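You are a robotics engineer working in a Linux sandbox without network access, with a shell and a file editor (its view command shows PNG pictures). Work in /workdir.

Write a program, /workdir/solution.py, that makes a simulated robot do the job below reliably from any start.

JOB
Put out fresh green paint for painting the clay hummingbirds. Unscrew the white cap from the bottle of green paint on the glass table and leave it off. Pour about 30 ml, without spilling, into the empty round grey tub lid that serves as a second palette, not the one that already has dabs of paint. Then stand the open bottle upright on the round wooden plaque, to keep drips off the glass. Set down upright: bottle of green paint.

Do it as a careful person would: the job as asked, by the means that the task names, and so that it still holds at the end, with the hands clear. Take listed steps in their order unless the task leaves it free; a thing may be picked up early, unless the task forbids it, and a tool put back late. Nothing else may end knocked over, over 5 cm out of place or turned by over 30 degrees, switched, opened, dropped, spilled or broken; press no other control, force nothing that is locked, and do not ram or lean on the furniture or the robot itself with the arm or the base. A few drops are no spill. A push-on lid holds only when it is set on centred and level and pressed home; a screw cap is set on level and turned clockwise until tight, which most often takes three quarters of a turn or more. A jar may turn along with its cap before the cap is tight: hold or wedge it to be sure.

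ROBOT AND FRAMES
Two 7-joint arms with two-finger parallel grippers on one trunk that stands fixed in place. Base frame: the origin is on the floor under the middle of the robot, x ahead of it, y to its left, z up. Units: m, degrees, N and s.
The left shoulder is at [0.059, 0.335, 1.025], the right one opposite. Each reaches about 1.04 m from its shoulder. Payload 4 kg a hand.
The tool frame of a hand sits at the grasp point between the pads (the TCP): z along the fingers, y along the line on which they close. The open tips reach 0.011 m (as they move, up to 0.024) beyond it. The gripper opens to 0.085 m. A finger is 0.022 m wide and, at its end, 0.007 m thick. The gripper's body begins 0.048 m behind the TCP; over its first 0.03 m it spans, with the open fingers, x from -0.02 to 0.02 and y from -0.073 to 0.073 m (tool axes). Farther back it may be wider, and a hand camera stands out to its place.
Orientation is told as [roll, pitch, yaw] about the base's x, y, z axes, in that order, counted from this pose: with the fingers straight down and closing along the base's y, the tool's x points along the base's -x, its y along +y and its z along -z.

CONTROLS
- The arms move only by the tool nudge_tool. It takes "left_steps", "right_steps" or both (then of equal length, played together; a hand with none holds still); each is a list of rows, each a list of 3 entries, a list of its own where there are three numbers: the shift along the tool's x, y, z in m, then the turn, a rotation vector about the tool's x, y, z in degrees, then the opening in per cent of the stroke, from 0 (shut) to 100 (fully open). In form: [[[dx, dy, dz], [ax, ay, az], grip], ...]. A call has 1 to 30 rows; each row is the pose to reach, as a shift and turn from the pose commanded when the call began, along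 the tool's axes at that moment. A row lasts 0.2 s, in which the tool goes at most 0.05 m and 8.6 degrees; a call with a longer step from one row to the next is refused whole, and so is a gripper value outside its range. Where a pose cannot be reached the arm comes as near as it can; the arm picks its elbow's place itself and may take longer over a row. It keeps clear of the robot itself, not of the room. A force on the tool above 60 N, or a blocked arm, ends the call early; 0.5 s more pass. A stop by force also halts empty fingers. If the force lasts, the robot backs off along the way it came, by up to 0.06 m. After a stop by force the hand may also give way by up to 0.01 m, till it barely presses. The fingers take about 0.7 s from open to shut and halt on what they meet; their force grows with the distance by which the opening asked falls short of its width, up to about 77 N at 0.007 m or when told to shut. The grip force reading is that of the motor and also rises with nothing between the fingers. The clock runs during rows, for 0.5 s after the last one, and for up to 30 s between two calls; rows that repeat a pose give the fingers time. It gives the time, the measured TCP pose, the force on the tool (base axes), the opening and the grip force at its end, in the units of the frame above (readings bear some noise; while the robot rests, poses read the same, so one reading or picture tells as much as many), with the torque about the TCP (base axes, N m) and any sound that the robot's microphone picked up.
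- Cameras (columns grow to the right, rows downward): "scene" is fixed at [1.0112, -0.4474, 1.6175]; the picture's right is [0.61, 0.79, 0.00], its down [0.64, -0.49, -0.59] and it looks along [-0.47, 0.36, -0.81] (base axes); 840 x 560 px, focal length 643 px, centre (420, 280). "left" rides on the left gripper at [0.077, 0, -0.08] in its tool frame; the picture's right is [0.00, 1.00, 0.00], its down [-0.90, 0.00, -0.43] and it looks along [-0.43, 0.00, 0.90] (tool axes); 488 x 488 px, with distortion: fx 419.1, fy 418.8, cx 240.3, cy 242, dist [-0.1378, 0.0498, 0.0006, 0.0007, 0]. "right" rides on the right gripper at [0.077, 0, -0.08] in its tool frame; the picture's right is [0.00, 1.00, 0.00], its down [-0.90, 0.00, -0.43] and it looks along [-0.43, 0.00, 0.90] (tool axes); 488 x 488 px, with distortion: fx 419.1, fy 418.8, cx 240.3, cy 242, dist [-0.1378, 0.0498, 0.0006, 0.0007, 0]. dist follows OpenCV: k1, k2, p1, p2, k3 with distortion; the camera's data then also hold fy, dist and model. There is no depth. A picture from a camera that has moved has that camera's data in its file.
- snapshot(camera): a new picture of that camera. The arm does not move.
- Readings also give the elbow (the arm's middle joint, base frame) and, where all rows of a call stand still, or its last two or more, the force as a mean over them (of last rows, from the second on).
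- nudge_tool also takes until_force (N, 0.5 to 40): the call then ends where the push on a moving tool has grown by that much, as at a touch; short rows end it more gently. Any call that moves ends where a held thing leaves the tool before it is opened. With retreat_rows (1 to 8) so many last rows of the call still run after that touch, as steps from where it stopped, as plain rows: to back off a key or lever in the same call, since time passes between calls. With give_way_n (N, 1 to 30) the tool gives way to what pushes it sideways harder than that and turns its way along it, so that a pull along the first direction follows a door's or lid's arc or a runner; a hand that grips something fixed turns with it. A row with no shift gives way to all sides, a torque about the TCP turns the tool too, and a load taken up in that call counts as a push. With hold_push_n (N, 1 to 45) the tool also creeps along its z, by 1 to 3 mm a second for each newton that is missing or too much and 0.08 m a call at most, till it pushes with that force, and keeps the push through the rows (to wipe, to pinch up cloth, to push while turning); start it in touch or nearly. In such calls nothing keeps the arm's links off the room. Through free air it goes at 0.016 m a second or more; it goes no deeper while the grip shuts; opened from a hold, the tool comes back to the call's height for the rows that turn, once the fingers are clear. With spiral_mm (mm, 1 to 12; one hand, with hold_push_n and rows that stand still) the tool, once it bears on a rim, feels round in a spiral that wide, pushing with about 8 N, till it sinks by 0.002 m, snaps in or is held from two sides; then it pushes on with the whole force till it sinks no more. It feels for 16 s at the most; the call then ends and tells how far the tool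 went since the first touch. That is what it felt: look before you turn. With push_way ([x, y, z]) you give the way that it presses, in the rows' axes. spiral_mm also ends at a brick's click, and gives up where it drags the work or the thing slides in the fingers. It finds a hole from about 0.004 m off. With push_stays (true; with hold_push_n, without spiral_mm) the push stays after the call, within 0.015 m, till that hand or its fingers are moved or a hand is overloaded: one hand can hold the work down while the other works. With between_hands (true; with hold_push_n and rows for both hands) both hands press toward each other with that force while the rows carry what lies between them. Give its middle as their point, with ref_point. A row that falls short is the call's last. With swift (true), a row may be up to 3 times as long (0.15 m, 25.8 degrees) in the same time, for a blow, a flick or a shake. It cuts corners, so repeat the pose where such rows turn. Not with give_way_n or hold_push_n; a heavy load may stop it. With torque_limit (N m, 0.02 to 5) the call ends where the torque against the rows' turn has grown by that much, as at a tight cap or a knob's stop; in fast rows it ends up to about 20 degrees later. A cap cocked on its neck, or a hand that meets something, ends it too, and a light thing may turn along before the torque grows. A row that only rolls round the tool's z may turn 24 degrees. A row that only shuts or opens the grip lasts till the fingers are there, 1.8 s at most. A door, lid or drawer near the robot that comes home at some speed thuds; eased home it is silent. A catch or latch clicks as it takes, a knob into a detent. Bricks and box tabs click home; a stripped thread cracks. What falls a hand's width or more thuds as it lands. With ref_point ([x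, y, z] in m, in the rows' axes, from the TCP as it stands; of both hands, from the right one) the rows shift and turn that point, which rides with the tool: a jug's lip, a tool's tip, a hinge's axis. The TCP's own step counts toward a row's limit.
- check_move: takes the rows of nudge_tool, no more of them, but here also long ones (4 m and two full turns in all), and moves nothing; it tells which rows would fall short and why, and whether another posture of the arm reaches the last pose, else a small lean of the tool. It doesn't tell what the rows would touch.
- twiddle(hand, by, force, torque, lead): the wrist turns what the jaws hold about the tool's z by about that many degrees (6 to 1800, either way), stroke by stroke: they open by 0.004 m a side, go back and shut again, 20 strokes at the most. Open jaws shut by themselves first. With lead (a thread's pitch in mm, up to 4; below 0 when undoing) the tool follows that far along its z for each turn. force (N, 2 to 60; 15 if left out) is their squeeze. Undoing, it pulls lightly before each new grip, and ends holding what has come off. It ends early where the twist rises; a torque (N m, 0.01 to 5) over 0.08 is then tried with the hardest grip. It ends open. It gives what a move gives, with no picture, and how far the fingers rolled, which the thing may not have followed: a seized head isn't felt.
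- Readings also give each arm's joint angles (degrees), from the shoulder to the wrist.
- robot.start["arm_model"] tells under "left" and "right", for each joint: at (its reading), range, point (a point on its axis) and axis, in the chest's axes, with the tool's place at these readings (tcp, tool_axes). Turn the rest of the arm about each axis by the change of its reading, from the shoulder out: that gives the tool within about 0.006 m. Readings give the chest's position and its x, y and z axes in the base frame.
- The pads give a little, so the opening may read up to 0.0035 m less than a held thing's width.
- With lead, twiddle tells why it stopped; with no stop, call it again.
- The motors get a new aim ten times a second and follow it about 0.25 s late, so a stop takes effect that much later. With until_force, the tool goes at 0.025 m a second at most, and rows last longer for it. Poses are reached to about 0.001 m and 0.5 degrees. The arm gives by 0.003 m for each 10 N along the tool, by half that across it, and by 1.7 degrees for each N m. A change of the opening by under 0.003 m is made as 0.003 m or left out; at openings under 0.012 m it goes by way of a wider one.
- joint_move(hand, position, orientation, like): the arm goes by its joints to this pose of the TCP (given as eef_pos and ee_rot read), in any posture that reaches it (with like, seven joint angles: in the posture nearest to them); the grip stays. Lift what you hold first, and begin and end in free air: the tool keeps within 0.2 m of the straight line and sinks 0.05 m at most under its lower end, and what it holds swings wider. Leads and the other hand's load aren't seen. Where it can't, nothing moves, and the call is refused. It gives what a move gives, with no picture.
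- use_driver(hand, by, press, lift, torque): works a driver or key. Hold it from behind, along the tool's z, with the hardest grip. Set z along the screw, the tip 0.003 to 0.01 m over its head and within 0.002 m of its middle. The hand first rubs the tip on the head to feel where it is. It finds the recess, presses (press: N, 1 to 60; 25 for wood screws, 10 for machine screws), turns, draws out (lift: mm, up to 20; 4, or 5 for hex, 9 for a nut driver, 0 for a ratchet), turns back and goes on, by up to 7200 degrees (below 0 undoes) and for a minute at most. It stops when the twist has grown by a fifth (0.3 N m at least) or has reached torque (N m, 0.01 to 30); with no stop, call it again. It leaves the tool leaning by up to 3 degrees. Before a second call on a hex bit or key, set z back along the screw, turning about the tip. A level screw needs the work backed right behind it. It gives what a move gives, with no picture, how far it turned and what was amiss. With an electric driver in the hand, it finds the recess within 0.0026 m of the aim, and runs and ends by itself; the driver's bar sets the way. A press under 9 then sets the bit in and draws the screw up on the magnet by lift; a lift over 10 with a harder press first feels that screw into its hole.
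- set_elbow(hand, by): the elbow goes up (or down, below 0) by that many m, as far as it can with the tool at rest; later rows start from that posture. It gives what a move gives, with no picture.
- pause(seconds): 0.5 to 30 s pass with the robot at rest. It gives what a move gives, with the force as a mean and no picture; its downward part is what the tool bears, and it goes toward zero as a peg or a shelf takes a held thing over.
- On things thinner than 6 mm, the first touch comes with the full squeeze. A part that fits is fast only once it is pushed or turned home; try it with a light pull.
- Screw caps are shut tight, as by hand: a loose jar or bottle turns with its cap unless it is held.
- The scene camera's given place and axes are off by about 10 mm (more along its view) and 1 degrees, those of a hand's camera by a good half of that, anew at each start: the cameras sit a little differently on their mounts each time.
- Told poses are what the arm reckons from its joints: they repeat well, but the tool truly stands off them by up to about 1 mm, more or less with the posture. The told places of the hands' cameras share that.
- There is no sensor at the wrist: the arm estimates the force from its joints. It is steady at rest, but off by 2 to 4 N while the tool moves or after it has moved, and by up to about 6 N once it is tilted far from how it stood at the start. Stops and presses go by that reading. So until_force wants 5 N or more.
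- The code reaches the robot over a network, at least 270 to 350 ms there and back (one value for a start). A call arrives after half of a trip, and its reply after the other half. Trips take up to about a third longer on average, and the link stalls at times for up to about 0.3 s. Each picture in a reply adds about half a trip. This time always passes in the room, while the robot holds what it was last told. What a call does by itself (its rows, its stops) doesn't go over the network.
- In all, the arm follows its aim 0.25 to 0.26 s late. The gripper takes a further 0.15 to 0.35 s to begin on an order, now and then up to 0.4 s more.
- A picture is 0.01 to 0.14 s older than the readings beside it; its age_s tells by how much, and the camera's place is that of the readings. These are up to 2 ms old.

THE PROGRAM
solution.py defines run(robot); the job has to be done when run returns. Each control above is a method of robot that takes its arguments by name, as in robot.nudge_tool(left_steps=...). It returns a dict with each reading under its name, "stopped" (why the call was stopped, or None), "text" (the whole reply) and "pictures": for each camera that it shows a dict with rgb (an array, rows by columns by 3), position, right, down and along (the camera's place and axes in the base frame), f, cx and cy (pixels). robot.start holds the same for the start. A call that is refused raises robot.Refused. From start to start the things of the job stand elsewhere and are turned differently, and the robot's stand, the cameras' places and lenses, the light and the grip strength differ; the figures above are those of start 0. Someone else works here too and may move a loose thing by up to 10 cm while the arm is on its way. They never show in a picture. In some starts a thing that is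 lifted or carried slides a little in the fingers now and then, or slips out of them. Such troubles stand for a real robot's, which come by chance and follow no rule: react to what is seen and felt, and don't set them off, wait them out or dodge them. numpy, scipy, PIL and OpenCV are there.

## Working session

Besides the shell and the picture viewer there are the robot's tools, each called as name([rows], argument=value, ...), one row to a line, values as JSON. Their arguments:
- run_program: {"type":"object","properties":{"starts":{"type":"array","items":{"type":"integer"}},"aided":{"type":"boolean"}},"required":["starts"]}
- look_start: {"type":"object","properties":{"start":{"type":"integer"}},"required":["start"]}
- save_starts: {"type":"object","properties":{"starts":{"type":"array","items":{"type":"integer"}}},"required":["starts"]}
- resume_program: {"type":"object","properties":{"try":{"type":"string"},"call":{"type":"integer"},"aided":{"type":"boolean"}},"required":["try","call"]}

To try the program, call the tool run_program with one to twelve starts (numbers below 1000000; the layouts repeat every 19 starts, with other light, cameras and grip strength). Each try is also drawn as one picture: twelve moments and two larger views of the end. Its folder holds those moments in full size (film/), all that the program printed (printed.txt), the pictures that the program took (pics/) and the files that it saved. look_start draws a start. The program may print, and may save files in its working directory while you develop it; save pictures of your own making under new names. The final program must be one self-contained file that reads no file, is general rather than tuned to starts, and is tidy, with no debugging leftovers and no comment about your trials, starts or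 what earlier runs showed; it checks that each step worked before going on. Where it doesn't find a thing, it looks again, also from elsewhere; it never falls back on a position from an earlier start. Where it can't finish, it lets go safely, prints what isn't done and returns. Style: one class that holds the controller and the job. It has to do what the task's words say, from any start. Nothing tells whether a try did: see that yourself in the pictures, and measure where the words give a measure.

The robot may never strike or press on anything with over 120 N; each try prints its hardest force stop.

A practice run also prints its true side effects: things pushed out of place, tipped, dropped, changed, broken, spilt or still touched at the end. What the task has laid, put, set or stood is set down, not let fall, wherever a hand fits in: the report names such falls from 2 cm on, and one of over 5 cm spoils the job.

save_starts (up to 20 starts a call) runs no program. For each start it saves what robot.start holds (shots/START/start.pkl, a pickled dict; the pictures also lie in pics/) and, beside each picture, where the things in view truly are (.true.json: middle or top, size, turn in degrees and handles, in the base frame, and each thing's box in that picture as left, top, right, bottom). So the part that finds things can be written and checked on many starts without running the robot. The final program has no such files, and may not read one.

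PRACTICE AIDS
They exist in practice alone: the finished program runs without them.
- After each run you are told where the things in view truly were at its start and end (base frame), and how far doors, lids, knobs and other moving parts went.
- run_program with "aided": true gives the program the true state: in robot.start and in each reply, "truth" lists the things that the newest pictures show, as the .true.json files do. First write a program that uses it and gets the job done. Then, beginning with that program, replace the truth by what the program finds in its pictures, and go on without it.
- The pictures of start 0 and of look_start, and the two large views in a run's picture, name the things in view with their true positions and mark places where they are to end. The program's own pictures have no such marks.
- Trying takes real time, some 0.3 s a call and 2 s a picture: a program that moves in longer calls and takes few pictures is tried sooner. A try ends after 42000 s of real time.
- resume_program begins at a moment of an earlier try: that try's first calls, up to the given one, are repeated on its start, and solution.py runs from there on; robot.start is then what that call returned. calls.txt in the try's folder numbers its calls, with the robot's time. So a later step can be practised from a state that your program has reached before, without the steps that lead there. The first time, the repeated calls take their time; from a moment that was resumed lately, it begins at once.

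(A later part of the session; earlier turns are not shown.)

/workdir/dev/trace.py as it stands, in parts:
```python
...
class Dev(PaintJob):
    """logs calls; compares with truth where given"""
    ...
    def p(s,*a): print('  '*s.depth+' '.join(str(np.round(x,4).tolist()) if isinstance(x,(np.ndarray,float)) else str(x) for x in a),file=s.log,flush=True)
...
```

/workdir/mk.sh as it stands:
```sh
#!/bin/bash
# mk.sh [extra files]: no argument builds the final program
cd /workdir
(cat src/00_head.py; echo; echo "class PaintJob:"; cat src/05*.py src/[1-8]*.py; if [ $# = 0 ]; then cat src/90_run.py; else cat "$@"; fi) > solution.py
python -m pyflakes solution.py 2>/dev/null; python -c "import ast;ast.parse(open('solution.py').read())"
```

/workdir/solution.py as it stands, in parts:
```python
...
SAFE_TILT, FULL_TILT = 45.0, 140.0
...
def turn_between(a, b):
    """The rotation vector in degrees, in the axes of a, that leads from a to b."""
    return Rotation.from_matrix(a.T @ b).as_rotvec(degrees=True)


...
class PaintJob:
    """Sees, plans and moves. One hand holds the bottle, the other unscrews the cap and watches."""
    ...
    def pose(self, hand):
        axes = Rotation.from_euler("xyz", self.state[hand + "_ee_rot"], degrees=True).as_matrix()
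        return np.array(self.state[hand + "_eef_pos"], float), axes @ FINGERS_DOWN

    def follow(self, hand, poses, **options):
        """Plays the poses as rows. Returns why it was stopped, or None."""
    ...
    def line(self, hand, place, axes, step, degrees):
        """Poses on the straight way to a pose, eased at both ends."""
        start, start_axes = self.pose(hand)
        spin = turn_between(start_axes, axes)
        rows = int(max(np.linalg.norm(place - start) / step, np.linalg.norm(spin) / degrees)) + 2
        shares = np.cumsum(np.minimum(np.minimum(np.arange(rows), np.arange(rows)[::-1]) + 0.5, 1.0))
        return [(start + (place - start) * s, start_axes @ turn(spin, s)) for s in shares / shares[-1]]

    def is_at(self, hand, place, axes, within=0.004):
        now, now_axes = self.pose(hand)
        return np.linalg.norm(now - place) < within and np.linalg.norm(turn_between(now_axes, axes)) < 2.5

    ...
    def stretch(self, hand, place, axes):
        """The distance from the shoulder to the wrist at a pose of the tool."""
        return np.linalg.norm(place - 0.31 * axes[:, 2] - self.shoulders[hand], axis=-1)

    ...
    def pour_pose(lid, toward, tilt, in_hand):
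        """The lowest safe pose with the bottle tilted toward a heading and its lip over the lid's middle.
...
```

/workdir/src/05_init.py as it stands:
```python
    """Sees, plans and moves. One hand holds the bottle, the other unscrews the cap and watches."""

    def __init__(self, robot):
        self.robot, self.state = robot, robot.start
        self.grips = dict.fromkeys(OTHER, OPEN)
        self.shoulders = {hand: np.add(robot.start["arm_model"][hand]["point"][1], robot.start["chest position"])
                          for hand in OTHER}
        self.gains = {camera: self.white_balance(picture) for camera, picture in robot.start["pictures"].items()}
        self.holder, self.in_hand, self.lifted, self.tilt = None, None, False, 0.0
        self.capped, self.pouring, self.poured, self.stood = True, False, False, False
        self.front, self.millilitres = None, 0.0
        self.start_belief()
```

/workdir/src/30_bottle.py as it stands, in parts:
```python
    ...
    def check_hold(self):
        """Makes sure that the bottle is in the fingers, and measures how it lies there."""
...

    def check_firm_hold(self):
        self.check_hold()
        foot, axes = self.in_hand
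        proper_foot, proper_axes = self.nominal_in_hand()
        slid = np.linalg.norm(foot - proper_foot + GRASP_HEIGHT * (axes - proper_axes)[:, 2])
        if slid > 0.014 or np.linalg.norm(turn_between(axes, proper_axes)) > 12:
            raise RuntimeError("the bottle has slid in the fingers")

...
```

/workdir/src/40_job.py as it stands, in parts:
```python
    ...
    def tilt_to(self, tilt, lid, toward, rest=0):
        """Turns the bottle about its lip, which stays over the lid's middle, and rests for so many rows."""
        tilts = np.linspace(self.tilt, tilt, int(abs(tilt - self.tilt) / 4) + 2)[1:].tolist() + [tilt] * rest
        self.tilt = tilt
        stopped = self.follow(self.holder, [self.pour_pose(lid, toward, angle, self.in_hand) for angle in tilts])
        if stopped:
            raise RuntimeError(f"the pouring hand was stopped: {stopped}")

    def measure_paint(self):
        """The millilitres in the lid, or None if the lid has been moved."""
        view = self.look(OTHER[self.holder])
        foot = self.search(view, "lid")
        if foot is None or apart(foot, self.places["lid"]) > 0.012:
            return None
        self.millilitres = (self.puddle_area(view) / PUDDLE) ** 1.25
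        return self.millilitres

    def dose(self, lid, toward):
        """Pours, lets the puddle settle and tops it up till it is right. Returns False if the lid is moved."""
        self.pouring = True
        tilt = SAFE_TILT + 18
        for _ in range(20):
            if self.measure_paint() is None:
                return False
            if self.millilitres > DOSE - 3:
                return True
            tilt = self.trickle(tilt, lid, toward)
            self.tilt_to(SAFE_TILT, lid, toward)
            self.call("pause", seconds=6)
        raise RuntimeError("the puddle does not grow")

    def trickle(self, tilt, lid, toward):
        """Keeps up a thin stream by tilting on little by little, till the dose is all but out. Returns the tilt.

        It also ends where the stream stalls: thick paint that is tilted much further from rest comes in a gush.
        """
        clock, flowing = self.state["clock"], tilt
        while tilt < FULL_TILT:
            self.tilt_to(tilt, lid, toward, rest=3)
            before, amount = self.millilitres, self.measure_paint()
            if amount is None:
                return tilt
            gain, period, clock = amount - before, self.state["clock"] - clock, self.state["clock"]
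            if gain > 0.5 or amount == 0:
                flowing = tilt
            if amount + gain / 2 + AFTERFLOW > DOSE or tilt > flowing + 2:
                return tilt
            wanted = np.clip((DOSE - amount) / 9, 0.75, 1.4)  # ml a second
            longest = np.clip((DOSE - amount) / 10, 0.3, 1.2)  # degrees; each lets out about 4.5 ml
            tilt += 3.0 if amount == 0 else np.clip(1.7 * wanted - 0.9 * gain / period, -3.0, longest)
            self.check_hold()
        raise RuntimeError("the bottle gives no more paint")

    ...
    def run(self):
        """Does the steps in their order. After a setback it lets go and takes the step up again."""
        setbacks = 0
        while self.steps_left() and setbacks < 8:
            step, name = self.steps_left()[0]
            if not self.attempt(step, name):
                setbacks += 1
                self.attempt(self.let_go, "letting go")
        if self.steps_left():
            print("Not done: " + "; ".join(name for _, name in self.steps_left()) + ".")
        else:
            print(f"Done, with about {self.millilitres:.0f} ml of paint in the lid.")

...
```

View /workdir/dev/c.jpg

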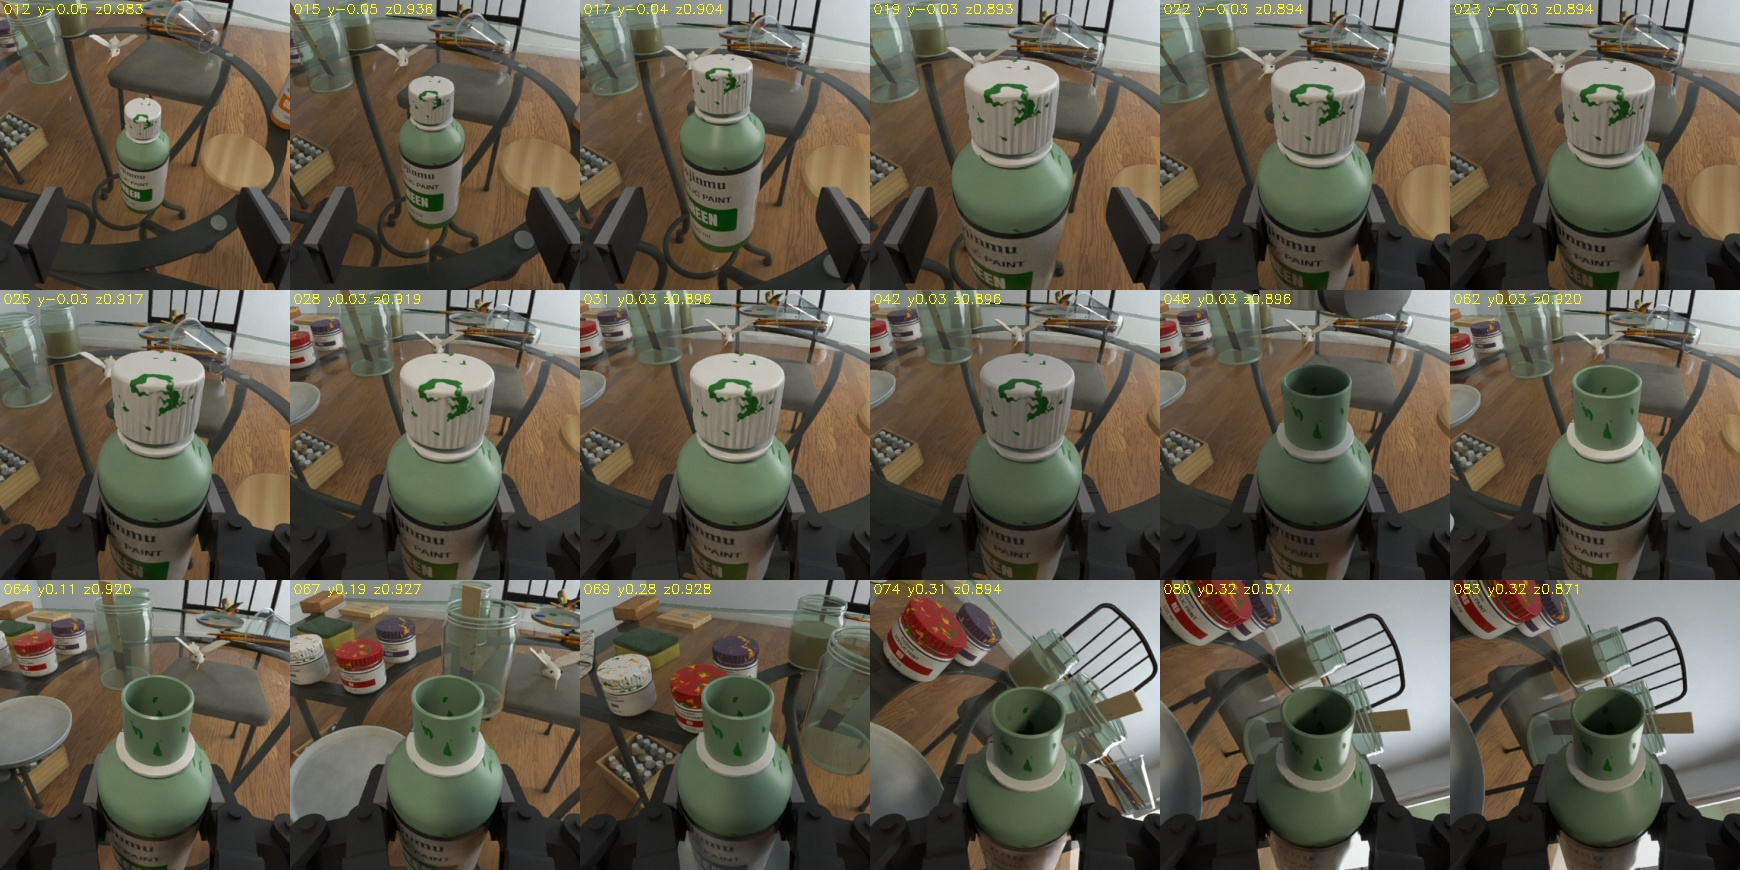

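View /workdir/dev/b.jpg

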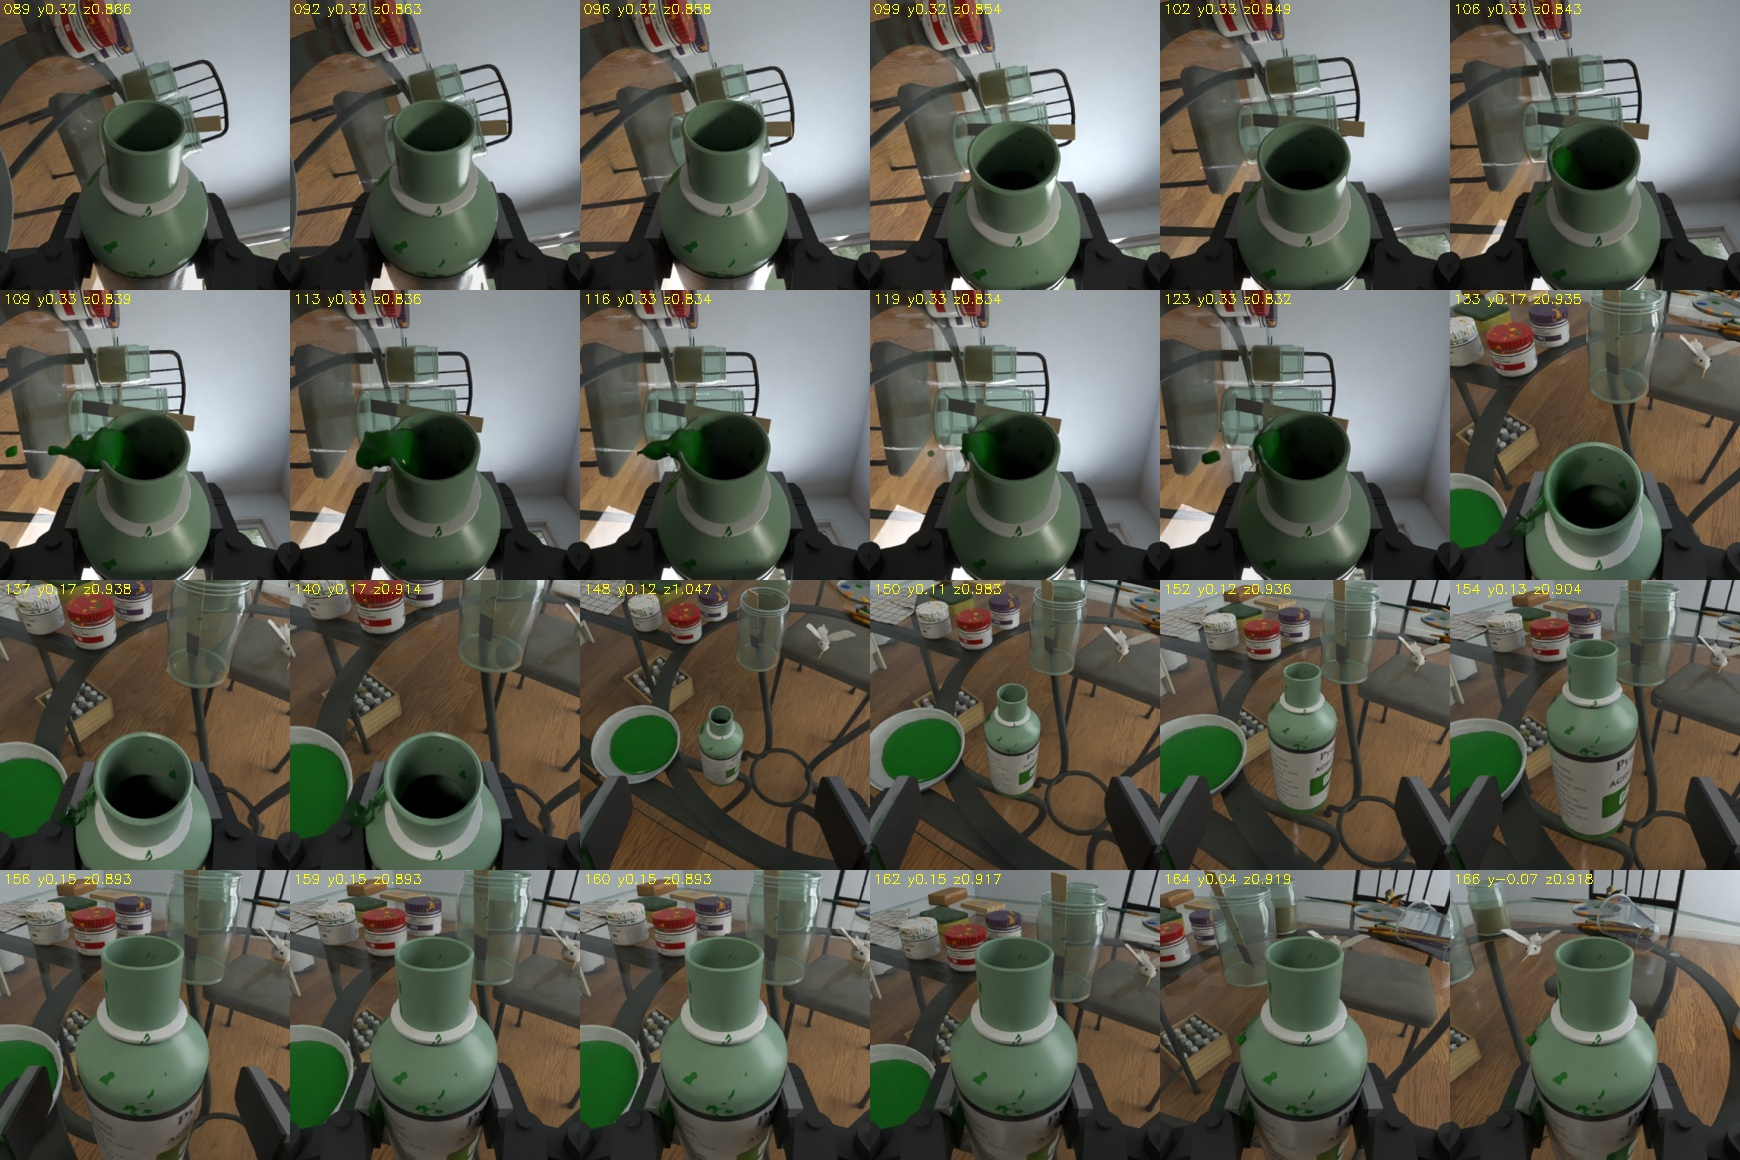

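```bash
cd /workdir && python - <<'E'
def sub(p,old,new):
    s=open(p).read(); assert s.count(old)==1,(p,old); open(p,'w').write(s.replace(old,new))
J='src/40_job.py'
sub(J,'''        tilts = np.linspace(self.tilt, tilt, int(abs(tilt - self.tilt) / 4) + 2)[1:].tolist() + [tilt] * rest
        self.tilt = tilt
        stopped = self.follow(self.holder, [self.pour_pose(lid, toward, angle, self.in_hand) for angle in tilts])
        if stopped:
            raise RuntimeError(f"the pouring hand was stopped: {stopped}")
''','''        tilts = np.linspace(self.tilt, tilt, int(abs(tilt - self.tilt) / 4) + 2)[1:].tolist() + [tilt] * rest
        self.tilt, toward = tilt, self.within_reach(lid, toward)
        poses = [self.pour_pose(lid, toward, angle, self.in_hand) for angle in tilts]
        stopped = self.follow(self.holder, self.line(self.holder, *poses[0], 0.01, 5.0) + poses[1:])
        if stopped or not self.is_at(self.holder, *poses[-1], within=0.008):
            raise RuntimeError(f"the pouring hand does not get to its pose: {stopped or 'it is out of reach'}")

    def within_reach(self, lid, toward):
        """The way to tilt, turned as far as the arm needs it with the bottle as it now lies in the fingers."""
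        planned, side = toward
        for heading in planned + side * np.arange(30):
            poses = [self.pour_pose(lid, (heading, side), tilt, self.in_hand) for tilt in (60, 90, 120)]
            if max(self.stretch(self.holder, *pose) for pose in poses) < 0.718:
                break
        return heading, side
''')
sub(J,'''        self.pouring = True
        tilt = SAFE_TILT + 18
''','''        self.pouring = True
''')
sub(J,"            tilt = self.trickle(tilt, lid, toward)\n","            self.trickle(lid, toward)\n")
sub(J,'''    def trickle(self, tilt, lid, toward):
        """Keeps up a thin stream by tilting on little by little, till the dose is all but out. Returns the tilt.
''','''    def trickle(self, lid, toward):
        """Keeps up a thin stream by tilting on from the last tilt, little by little, till the dose is all but out.
''')
sub(J,'''        clock, flowing = self.state["clock"], tilt
        while tilt < FULL_TILT:
            self.tilt_to(tilt, lid, toward, rest=3)
            before, amount = self.millilitres, self.measure_paint()
            if amount is None:
                return tilt
''','''        clock, tilt, flowing = self.state["clock"], self.last_tilt, self.last_tilt
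        while tilt < FULL_TILT:
            self.tilt_to(tilt, lid, toward, rest=2)
            self.last_tilt = tilt
            before, amount = self.millilitres, self.measure_paint()
            if amount is None:
                return
''')
sub(J,'''tilt > flowing + 2:
                return tilt
''','''tilt > flowing + 2:
                return
''')
sub(J,'''-3.0, longest)
            self.check_hold()
''','''-3.0, longest)
            self.check_firm_hold(slack=1.6)
''')
sub(J,"setbacks < 8","setbacks < 10")
sub('src/05_init.py','''        self.front, self.millilitres = None, 0.0
''','''        self.front, self.millilitres, self.last_tilt = None, 0.0, SAFE_TILT + 18
''')
sub('src/30_bottle.py','''    def check_firm_hold(self):
''','''    def check_firm_hold(self, slack=1.0):
''')
sub('src/30_bottle.py',"if slid > 0.014 or np.linalg.norm(turn_between(axes, proper_axes)) > 12:","if slid > 0.014 * slack or np.linalg.norm(turn_between(axes, proper_axes)) > 12 * slack:")
E
cat > dev/probe.py <<'E'

# practice only: how far could the hand still tilt, and how well does it arrive
_tt=PaintJob.tilt_to
def _tilt(s,tilt,lid,toward,rest=0):
    try: _tt(s,tilt,lid,toward,rest)
    finally:
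        h=s.holder; tw=s.within_reach(lid,toward); p,a=s.pour_pose(lid,tw,tilt,s.in_hand); q,b=s.pose(h)
        s.p('tilt %.1f head %d/%d miss %.1f mm %.1f deg stretch %.3f'%(tilt,tw[0],toward[0],np.linalg.norm(p-q)*1e3,np.linalg.norm(turn_between(a,b)),s.stretch(h,q,b)),s.state[h+'_joint angles'])
    if tilt>80 and not getattr(s,'probed',False):
        s.probed=True; ts=np.arange(tilt+2,125,2)
        rows=[[(b.T@(p-q)).tolist(),turn_between(b,r).tolist(),s.grips[h]] for p,r in (s.pour_pose(lid,tw,t,s.in_hand) for t in ts)]
        s.p('PROBE from',float(ts[0]),'by 2:',s.robot.check_move(**{h+'_steps':rows})['text'][:700].replace('\n',' / '))
Dev.tilt_to=_tilt
E
./mk.sh && awk 'length>120' solution.py; ./mk.sh dev/trace.py dev/probe.py
```

```text
(no output)
```

run_program(starts=[103,108,97,80,75,72,100], aided=true)

```text
start 103: the program ran to its end; ended at 292 s after 141 calls; force stops 0; side effects: none; picture: runs/026_start103/film.png
truly, at the start (base frame, m): bottle of green paint middle [0.729, -0.008, 0.801], turned -114.0 degrees; spare tub lid middle [0.78, 0.309, 0.745], turned -56.0 degrees; round wooden plaque middle [0.803, -0.107, 0.746], turned 175.0 degrees; bottle cap middle [0.729, -0.008, 0.857], turned -114.0 degrees; bottle cap middle [0.905, -0.245, 0.857], turned -80.0 degrees
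truly, at the end (base frame, m): bottle of green paint middle [0.801, -0.107, 0.813], turned -123.0 degrees; spare tub lid middle [0.78, 0.309, 0.745], turned -56.0 degrees; round wooden plaque middle [0.803, -0.107, 0.746], turned 175.0 degrees; bottle cap middle [0.908, -0.18, 0.857], turned -100.0 degrees; bottle cap middle [0.905, -0.245, 0.857], turned -80.0 degrees; bottle of orange paint middle [0.908, -0.18, 0.801], turned -100.0 degrees; bottle of yellow paint middle [0.905, -0.245, 0.801], turned -80.0 degrees; bottle cap middle [0.629, 0.18, 0.749], turned -170.0 degrees; bottle cap middle [0.962, -0.235, 0.857], turned -70.0 degrees; wooden stirring stick middle [0.918, 0.239, 0.814], turned 8.0 degrees; brush jar middle [0.93, 0.23, 0.797], turned 0.0 degrees; bottle of blue paint middle [0.962, -0.235, 0.801], turned -70.0 degrees; bare clay hummingbird middle [1.023, 0.13, 0.764], turned -160.0 degrees; pot lid middle [0.925, 0.38, 0.787], turned -90.0 degrees; pot of red paint middle [0.925, 0.38, 0.765], turned -90.0 degrees; turntable plate middle [0.97, -0.43, 0.787], turned to -0.0 degrees (shut 0.0, open 360.0)
truly, parts that move: turntable plate turns from 0 (shut) to 360 (open) degrees: -0 at the start, -0 to -0 on the way, -0 at the end
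Done, with about 30 ml of paint in the lid.

start 108: the program ran to its end; ended at 276 s after 142 calls; force stops 0; side effects: none; picture: runs/026_start108/film.png
truly, at the start (base frame, m): bottle of green paint middle [0.829, 0.019, 0.801], turned 12.0 degrees; spare tub lid middle [0.684, 0.306, 0.745], turned -77.0 degrees; round wooden plaque middle [0.806, -0.394, 0.746], turned -127.0 degrees; bottle cap middle [0.829, 0.019, 0.857], turned 12.0 degrees; wooden stirring stick middle [0.918, 0.239, 0.814], turned 8.0 degrees
truly, at the end (base frame, m): bottle of green paint middle [0.805, -0.393, 0.813], turned -20.0 degrees; spare tub lid middle [0.684, 0.306, 0.745], turned -77.0 degrees; round wooden plaque middle [0.806, -0.394, 0.746], turned -127.0 degrees; bottle cap middle [0.908, -0.18, 0.857], turned -100.0 degrees; bottle cap middle [0.905, -0.245, 0.857], turned -80.0 degrees; bottle cap middle [0.962, -0.235, 0.857], turned -70.0 degrees; bottle of orange paint middle [0.908, -0.18, 0.801], turned -100.0 degrees; bottle of yellow paint middle [0.905, -0.245, 0.801], turned -80.0 degrees; bottle of blue paint middle [0.962, -0.235, 0.801], turned -70.0 degrees; turntable plate middle [0.97, -0.43, 0.787], turned to -0.0 degrees (shut 0.0, open 360.0); used-up paint tub middle [0.9, -0.555, 0.755], turned 20.0 degrees; painting turntable middle [0.97, -0.43, 0.76], turned 0.0 degrees
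truly, parts that move: turntable plate turns from 0 (shut) to 360 (open) degrees: -0 at the start, -0 to -0 on the way, -0 at the end; ink pad lid turns from 0 (shut) to 180 (open) degrees: -0 at the start, -0 to -0 on the way, -0 at the end
Done, with about 31 ml of paint in the lid.

start 97: the program ran to its end; ended at 331 s after 164 calls; force stops 0; side effects: none; picture: runs/026_start97/film.png
truly, at the start (base frame, m): bottle of green paint middle [0.691, -0.131, 0.801], turned 73.0 degrees; spare tub lid middle [0.797, 0.203, 0.745], turned -165.0 degrees; round wooden plaque middle [0.794, -0.351, 0.746], turned 90.0 degrees; bottle cap middle [0.691, -0.131, 0.857], turned 73.0 degrees
truly, at the end (base frame, m): bottle of green paint middle [0.794, -0.349, 0.813], turned 74.0 degrees; spare tub lid middle [0.797, 0.203, 0.745], turned -165.0 degrees; round wooden plaque middle [0.794, -0.351, 0.746], turned 90.0 degrees; bottle cap middle [0.958, -0.18, 0.857], turned -100.0 degrees; bottle cap middle [0.955, -0.245, 0.857], turned -80.0 degrees; bottle of orange paint middle [0.958, -0.18, 0.801], turned -100.0 degrees; bottle of yellow paint middle [0.955, -0.245, 0.801], turned -80.0 degrees; bottle cap middle [1.012, -0.235, 0.857], turned -70.0 degrees; bottle of blue paint middle [1.012, -0.235, 0.801], turned -70.0 degrees; turntable plate middle [1.02, -0.43, 0.787], turned to -0.0 degrees (shut 0.0, open 360.0); used-up paint tub middle [0.95, -0.555, 0.755], turned 20.0 degrees; painting turntable middle [1.02, -0.43, 0.76], turned 0.0 degrees
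truly, parts that move: turntable plate turns from 0 (shut) to 360 (open) degrees: -0 at the start, -0 to -0 on the way, -0 at the end; ink pad lid turns from 0 (shut) to 180 (open) degrees: -0 at the start, -0 to -0 on the way, -0 at the end
Setback in standing the bottle on the plaque: the bottle has slid in the fingers.
Done, with about 32 ml of paint in the lid.

start 80: the program ran to its end; ended at 288 s after 144 calls; force stops 0; side effects: none; picture: runs/026_start80/film.png
truly, at the start (base frame, m): bottle of green paint middle [0.869, 0.038, 0.801], turned -60.0 degrees; spare tub lid middle [0.756, 0.342, 0.745], turned -44.0 degrees; round wooden plaque middle [0.756, -0.266, 0.746], turned 4.0 degrees; bottle cap middle [0.869, 0.038, 0.857], turned -60.0 degrees; bottle cap middle [0.905, -0.195, 0.857], turned -80.0 degrees
truly, at the end (base frame, m): bottle of green paint middle [0.757, -0.265, 0.813], turned -86.0 degrees; spare tub lid middle [0.756, 0.342, 0.745], turned -44.0 degrees; round wooden plaque middle [0.756, -0.266, 0.746], turned 4.0 degrees; bottle cap middle [0.908, -0.13, 0.857], turned -100.0 degrees; bottle cap middle [0.905, -0.195, 0.857], turned -80.0 degrees; bottle of yellow paint middle [0.905, -0.195, 0.801], turned -80.0 degrees; bottle of orange paint middle [0.908, -0.13, 0.801], turned -100.0 degrees; bottle cap middle [0.962, -0.185, 0.857], turned -70.0 degrees; bottle of blue paint middle [0.962, -0.185, 0.801], turned -70.0 degrees; turntable plate middle [0.97, -0.38, 0.787], turned to -0.0 degrees (shut 0.0, open 360.0); painting turntable middle [0.97, -0.38, 0.76], turned 0.0 degrees; bottle cap middle [0.628, 0.24, 0.749], turned -99.0 degrees; used-up paint tub middle [0.9,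 -0.505, 0.755], turned 20.0 degrees
truly, parts that move: turntable plate turns from 0 (shut) to 360 (open) degrees: -0 at the start, -0 to -0 on the way, -0 at the end; ink pad lid turns from 0 (shut) to 180 (open) degrees: -0 at the start, -0 to -0 on the way, -0 at the end
Done, with about 29 ml of paint in the lid.

start 75: the program ran to its end; ended at 271 s after 133 calls; force stops 0; side effects: none; picture: runs/026_start75/film.png
truly, at the start (base frame, m): bottle of green paint middle [0.675, 0.122, 0.801], turned 82.0 degrees; spare tub lid middle [0.765, 0.289, 0.745], turned 8.0 degrees; round wooden plaque middle [0.656, -0.345, 0.746], turned 48.0 degrees; bottle cap middle [0.675, 0.122, 0.857], turned 82.0 degrees
truly, at the end (base frame, m): bottle of green paint middle [0.654, -0.342, 0.813], turned 79.0 degrees; spare tub lid middle [0.765, 0.289, 0.745], turned 8.0 degrees; round wooden plaque middle [0.656, -0.345, 0.746], turned 48.0 degrees; bottle cap middle [0.905, -0.245, 0.857], turned -80.0 degrees; bottle of yellow paint middle [0.905, -0.245, 0.801], turned -80.0 degrees; bottle cap middle [0.908, -0.18, 0.857], turned -100.0 degrees; used-up paint tub middle [0.9, -0.555, 0.755], turned 20.0 degrees; bottle of orange paint middle [0.908, -0.18, 0.801], turned -100.0 degrees; turntable plate middle [0.97, -0.43, 0.787], turned to -0.0 degrees (shut 0.0, open 360.0); bottle cap middle [0.962, -0.235, 0.857], turned -70.0 degrees; painting turntable middle [0.97, -0.43, 0.76], turned 0.0 degrees
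truly, parts that move: turntable plate turns from 0 (shut) to 360 (open) degrees: -0 at the start, -0 to -0 on the way, -0 at the end
Done, with about 31 ml of paint in the lid.

start 72: the program ran to its end; ended at 308 s after 160 calls; force stops 0; side effects: none; picture: runs/026_start72/film.png
truly, at the start (base frame, m): bottle of green paint middle [0.846, -0.095, 0.801], turned 171.0 degrees; spare tub lid middle [0.792, 0.241, 0.745], turned 179.0 degrees; round wooden plaque middle [0.801, -0.277, 0.746], turned -88.0 degrees; bottle cap middle [0.846, -0.095, 0.857], turned 171.0 degrees
truly, at the end (base frame, m): bottle of green paint middle [0.804, -0.275, 0.813], turned 169.0 degrees; spare tub lid middle [0.792, 0.241, 0.745], turned 179.0 degrees; round wooden plaque middle [0.801, -0.277, 0.746], turned -88.0 degrees; bottle cap middle [0.958, -0.13, 0.857], turned -100.0 degrees; bottle cap middle [0.955, -0.195, 0.857], turned -80.0 degrees; bottle of yellow paint middle [0.955, -0.195, 0.801], turned -80.0 degrees; bottle of orange paint middle [0.958, -0.13, 0.801], turned -100.0 degrees; bottle cap middle [1.012, -0.185, 0.857], turned -70.0 degrees; bottle of blue paint middle [1.012, -0.185, 0.801], turned -70.0 degrees; turntable plate middle [1.02, -0.38, 0.787], turned to -0.0 degrees (shut 0.0, open 360.0); used-up paint tub middle [0.95, -0.505, 0.755], turned 20.0 degrees; painting turntable middle [1.02, -0.38, 0.76], turned 0.0 degrees; bottle cap middle [0.669, 0.24, 0.749], turned 137.0 degrees
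truly, parts that move: turntable plate turns from 0 (shut) to 360 (open) degrees: -0 at the start, -0 to -0 on the way, -0 at the end; ink pad lid turns from 0 (shut) to 180 (open) degrees: -0 at the start, -0 to -0 on the way, -0 at the end
Done, with about 37 ml of paint in the lid.

start 100: the program ran to its end; ended at 272 s after 133 calls; force stops 0; side effects: none; picture: runs/026_start100/film.png
truly, at the start (base frame, m): bottle of green paint middle [0.674, -0.033, 0.801], turned 139.0 degrees; spare tub lid middle [0.761, 0.254, 0.745], turned -109.0 degrees; round wooden plaque middle [0.81, -0.143, 0.746], turned 156.0 degrees; bottle cap middle [0.674, -0.033, 0.857], turned 139.0 degrees
truly, at the end (base frame, m): bottle of green paint middle [0.807, -0.14, 0.813], turned 144.0 degrees; spare tub lid middle [0.761, 0.254, 0.745], turned -109.0 degrees; round wooden plaque middle [0.81, -0.143, 0.746], turned 156.0 degrees; bottle cap middle [0.908, -0.18, 0.857], turned -100.0 degrees; bottle cap middle [0.905, -0.245, 0.857], turned -80.0 degrees; bottle of orange paint middle [0.908, -0.18, 0.801], turned -100.0 degrees; bottle of yellow paint middle [0.905, -0.245, 0.801], turned -80.0 degrees; bottle cap middle [0.962, -0.235, 0.857], turned -70.0 degrees; bottle of blue paint middle [0.962, -0.235, 0.801], turned -70.0 degrees; wooden stirring stick middle [0.918, 0.239, 0.814], turned 8.0 degrees; bottle cap middle [0.628, 0.17, 0.749], turned -146.0 degrees; brush jar middle [0.93, 0.23, 0.797], turned 0.0 degrees; bare clay hummingbird middle [1.023, 0.13, 0.764], turned -160.0 degrees; turntable plate middle [0.97, -0.43, 0.787], turned to -0.0 degrees (shut 0.0, open 360.0); pot lid middle [0.925, 0.38, 0.787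], turned -90.0 degrees; painting turntable middle [0.97, -0.43, 0.76], turned 0.0 degrees
truly, parts that move: turntable plate turns from 0 (shut) to 360 (open) degrees: -0 at the start, -0 to -0 on the way, -0 at the end
Done, with about 30 ml of paint in the lid.
```

```bash
cd /workdir && cp dev/final2.py solution.py; for d in runs/026_*; do echo == $d; grep -E "PROBE|EXC" $d/log.txt | cut -c1-520; grep -E "^ *tilt " $d/log.txt | awk '{m=($6>m)?$6:m; g=($8>g)?$8:g} END{print "worst miss",m,g}'; grep -E "^ *tilt " $d/log.txt | tail -3; done
```

```text
== runs/026_start100
    PROBE from 83.0 by 2: every row is in reach
worst miss 0.9 0.8
    tilt 91.2 head 100/100 miss 0.5 mm 0.3 deg stretch 0.704 [58.1, 90.6, 17.2, 37.2, -83.5, -57.1, 136.9]
    tilt 45.0 head 100/100 miss 0.6 mm 0.1 deg stretch 0.687 [57.3, 84.5, 14.2, 44.6, -83.1, -48.8, 92.4]
  tilt 0.0 head 100/100 miss 0.5 mm 0.3 deg stretch 0.678 [56.6, 81.2, 12.6, 48.2, -75.6, -40.1, 44.4]
== runs/026_start103
    PROBE from 83.0 by 2: every row is in reach
worst miss 1.0 0.5
    tilt 93.2 head 117/110 miss 0.6 mm 0.3 deg stretch 0.715 [53.5, 93.1, 17.5, 30.9, -68.6, -44.2, 131.5]
    tilt 45.0 head 117/110 miss 0.5 mm 0.4 deg stretch 0.698 [50.9, 85.3, 8.4, 39.3, -64.7, -35.1, 89.7]
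  tilt 0.0 head 117/110 miss 0.4 mm 0.4 deg stretch 0.686 [45.4, 81.0, -4.5, 44.5, -44.8, -28.2, 40.4]
== runs/026_start108
    PROBE from 83.0 by 2: every row is in reach
worst miss 1.4 0.5
    tilt 89.9 head 115/115 miss 0.3 mm 0.5 deg stretch 0.654 [60.7, 83.7, 10.7, 56.9, -59.4, -58.2, 116.4]
    tilt 45.0 head 115/115 miss 0.6 mm 0.4 deg stretch 0.636 [55.1, 77.6, -0.4, 62.3, -52.7, -52.1, 77.2]
  tilt 0.0 head 115/115 miss 0.7 mm 0.2 deg stretch 0.627 [48.0, 75.9, -14.3, 64.8, -38.5, -50.0, 36.2]
== runs/026_start72
    PROBE from 83.0 by 2: every row is in reach
worst miss 1.5 0.5
    tilt 92.6 head 100/100 miss 0.7 mm 0.4 deg stretch 0.713 [51.1, 92.3, 2.6, 31.7, -69.6, -59.9, 142.3]
    tilt 45.0 head 100/100 miss 1.5 mm 0.2 deg stretch 0.696 [48.4, 85.8, -4.7, 40.0, -67.3, -53.5, 97.7]
  tilt 0.0 head 100/100 miss 0.8 mm 0.1 deg stretch 0.687 [45.7, 83.0, -10.9, 44.1, -58.3, -46.6, 51.8]
== runs/026_start75
    PROBE from 83.0 by 2: every row is in reach
worst miss 1.2 0.5
    tilt 95.5 head 106/105 miss 1.2 mm 0.3 deg stretch 0.715 [54.2, 93.1, 6.0, 30.2, -69.6, -56.8, 143.4]
    tilt 45.0 head 106/105 miss 0.8 mm 0.5 deg stretch 0.699 [51.7, 86.4, -2.5, 38.4, -68.4, -50.3, 98.1]
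  tilt 0.0 head 106/105 miss 1.1 mm 0.2 deg stretch 0.686 [48.5, 82.4, -9.0, 44.3, -57.3, -42.3, 50.5]
== runs/026_start80
    PROBE from 83.0 by 2: every row is in reach
worst miss 1.5 0.6
    tilt 92.0 head 118/115 miss 0.4 mm 0.4 deg stretch 0.716 [54.2, 93.3, 11.0, 29.7, -63.1, -45.5, 132.2]
    tilt 45.0 head 118/115 miss 0.7 mm 0.2 deg stretch 0.702 [51.4, 86.7, 1.8, 37.6, -58.5, -38.2, 90.1]
  tilt 0.0 head 118/115 miss 0.7 mm 0.4 deg stretch 0.693 [47.2, 83.9, -9.7, 41.2, -43.2, -32.2, 43.6]
== runs/026_start97
    PROBE from 83.0 by 2: every row is in reach
    EXC RuntimeError('the bottle has slid in the fingers')
  EXC RuntimeError('the bottle has slid in the fingers')
worst miss 1.0 0.5
    tilt 94.0 head 105/105 miss 0.6 mm 0.4 deg stretch 0.688 [59.4, 91.2, 37.9, 44.8, -90.1, -44.5, 127.3]
    tilt 45.0 head 105/105 miss 0.7 mm 0.3 deg stretch 0.668 [59.7, 83.7, 36.8, 52.8, -89.6, -30.3, 81.2]
  tilt 0.0 head 105/105 miss 0.9 mm 0.3 deg stretch 0.651 [57.6, 78.5, 32.3, 58.5, -60.5, -22.6, 15.9]
```

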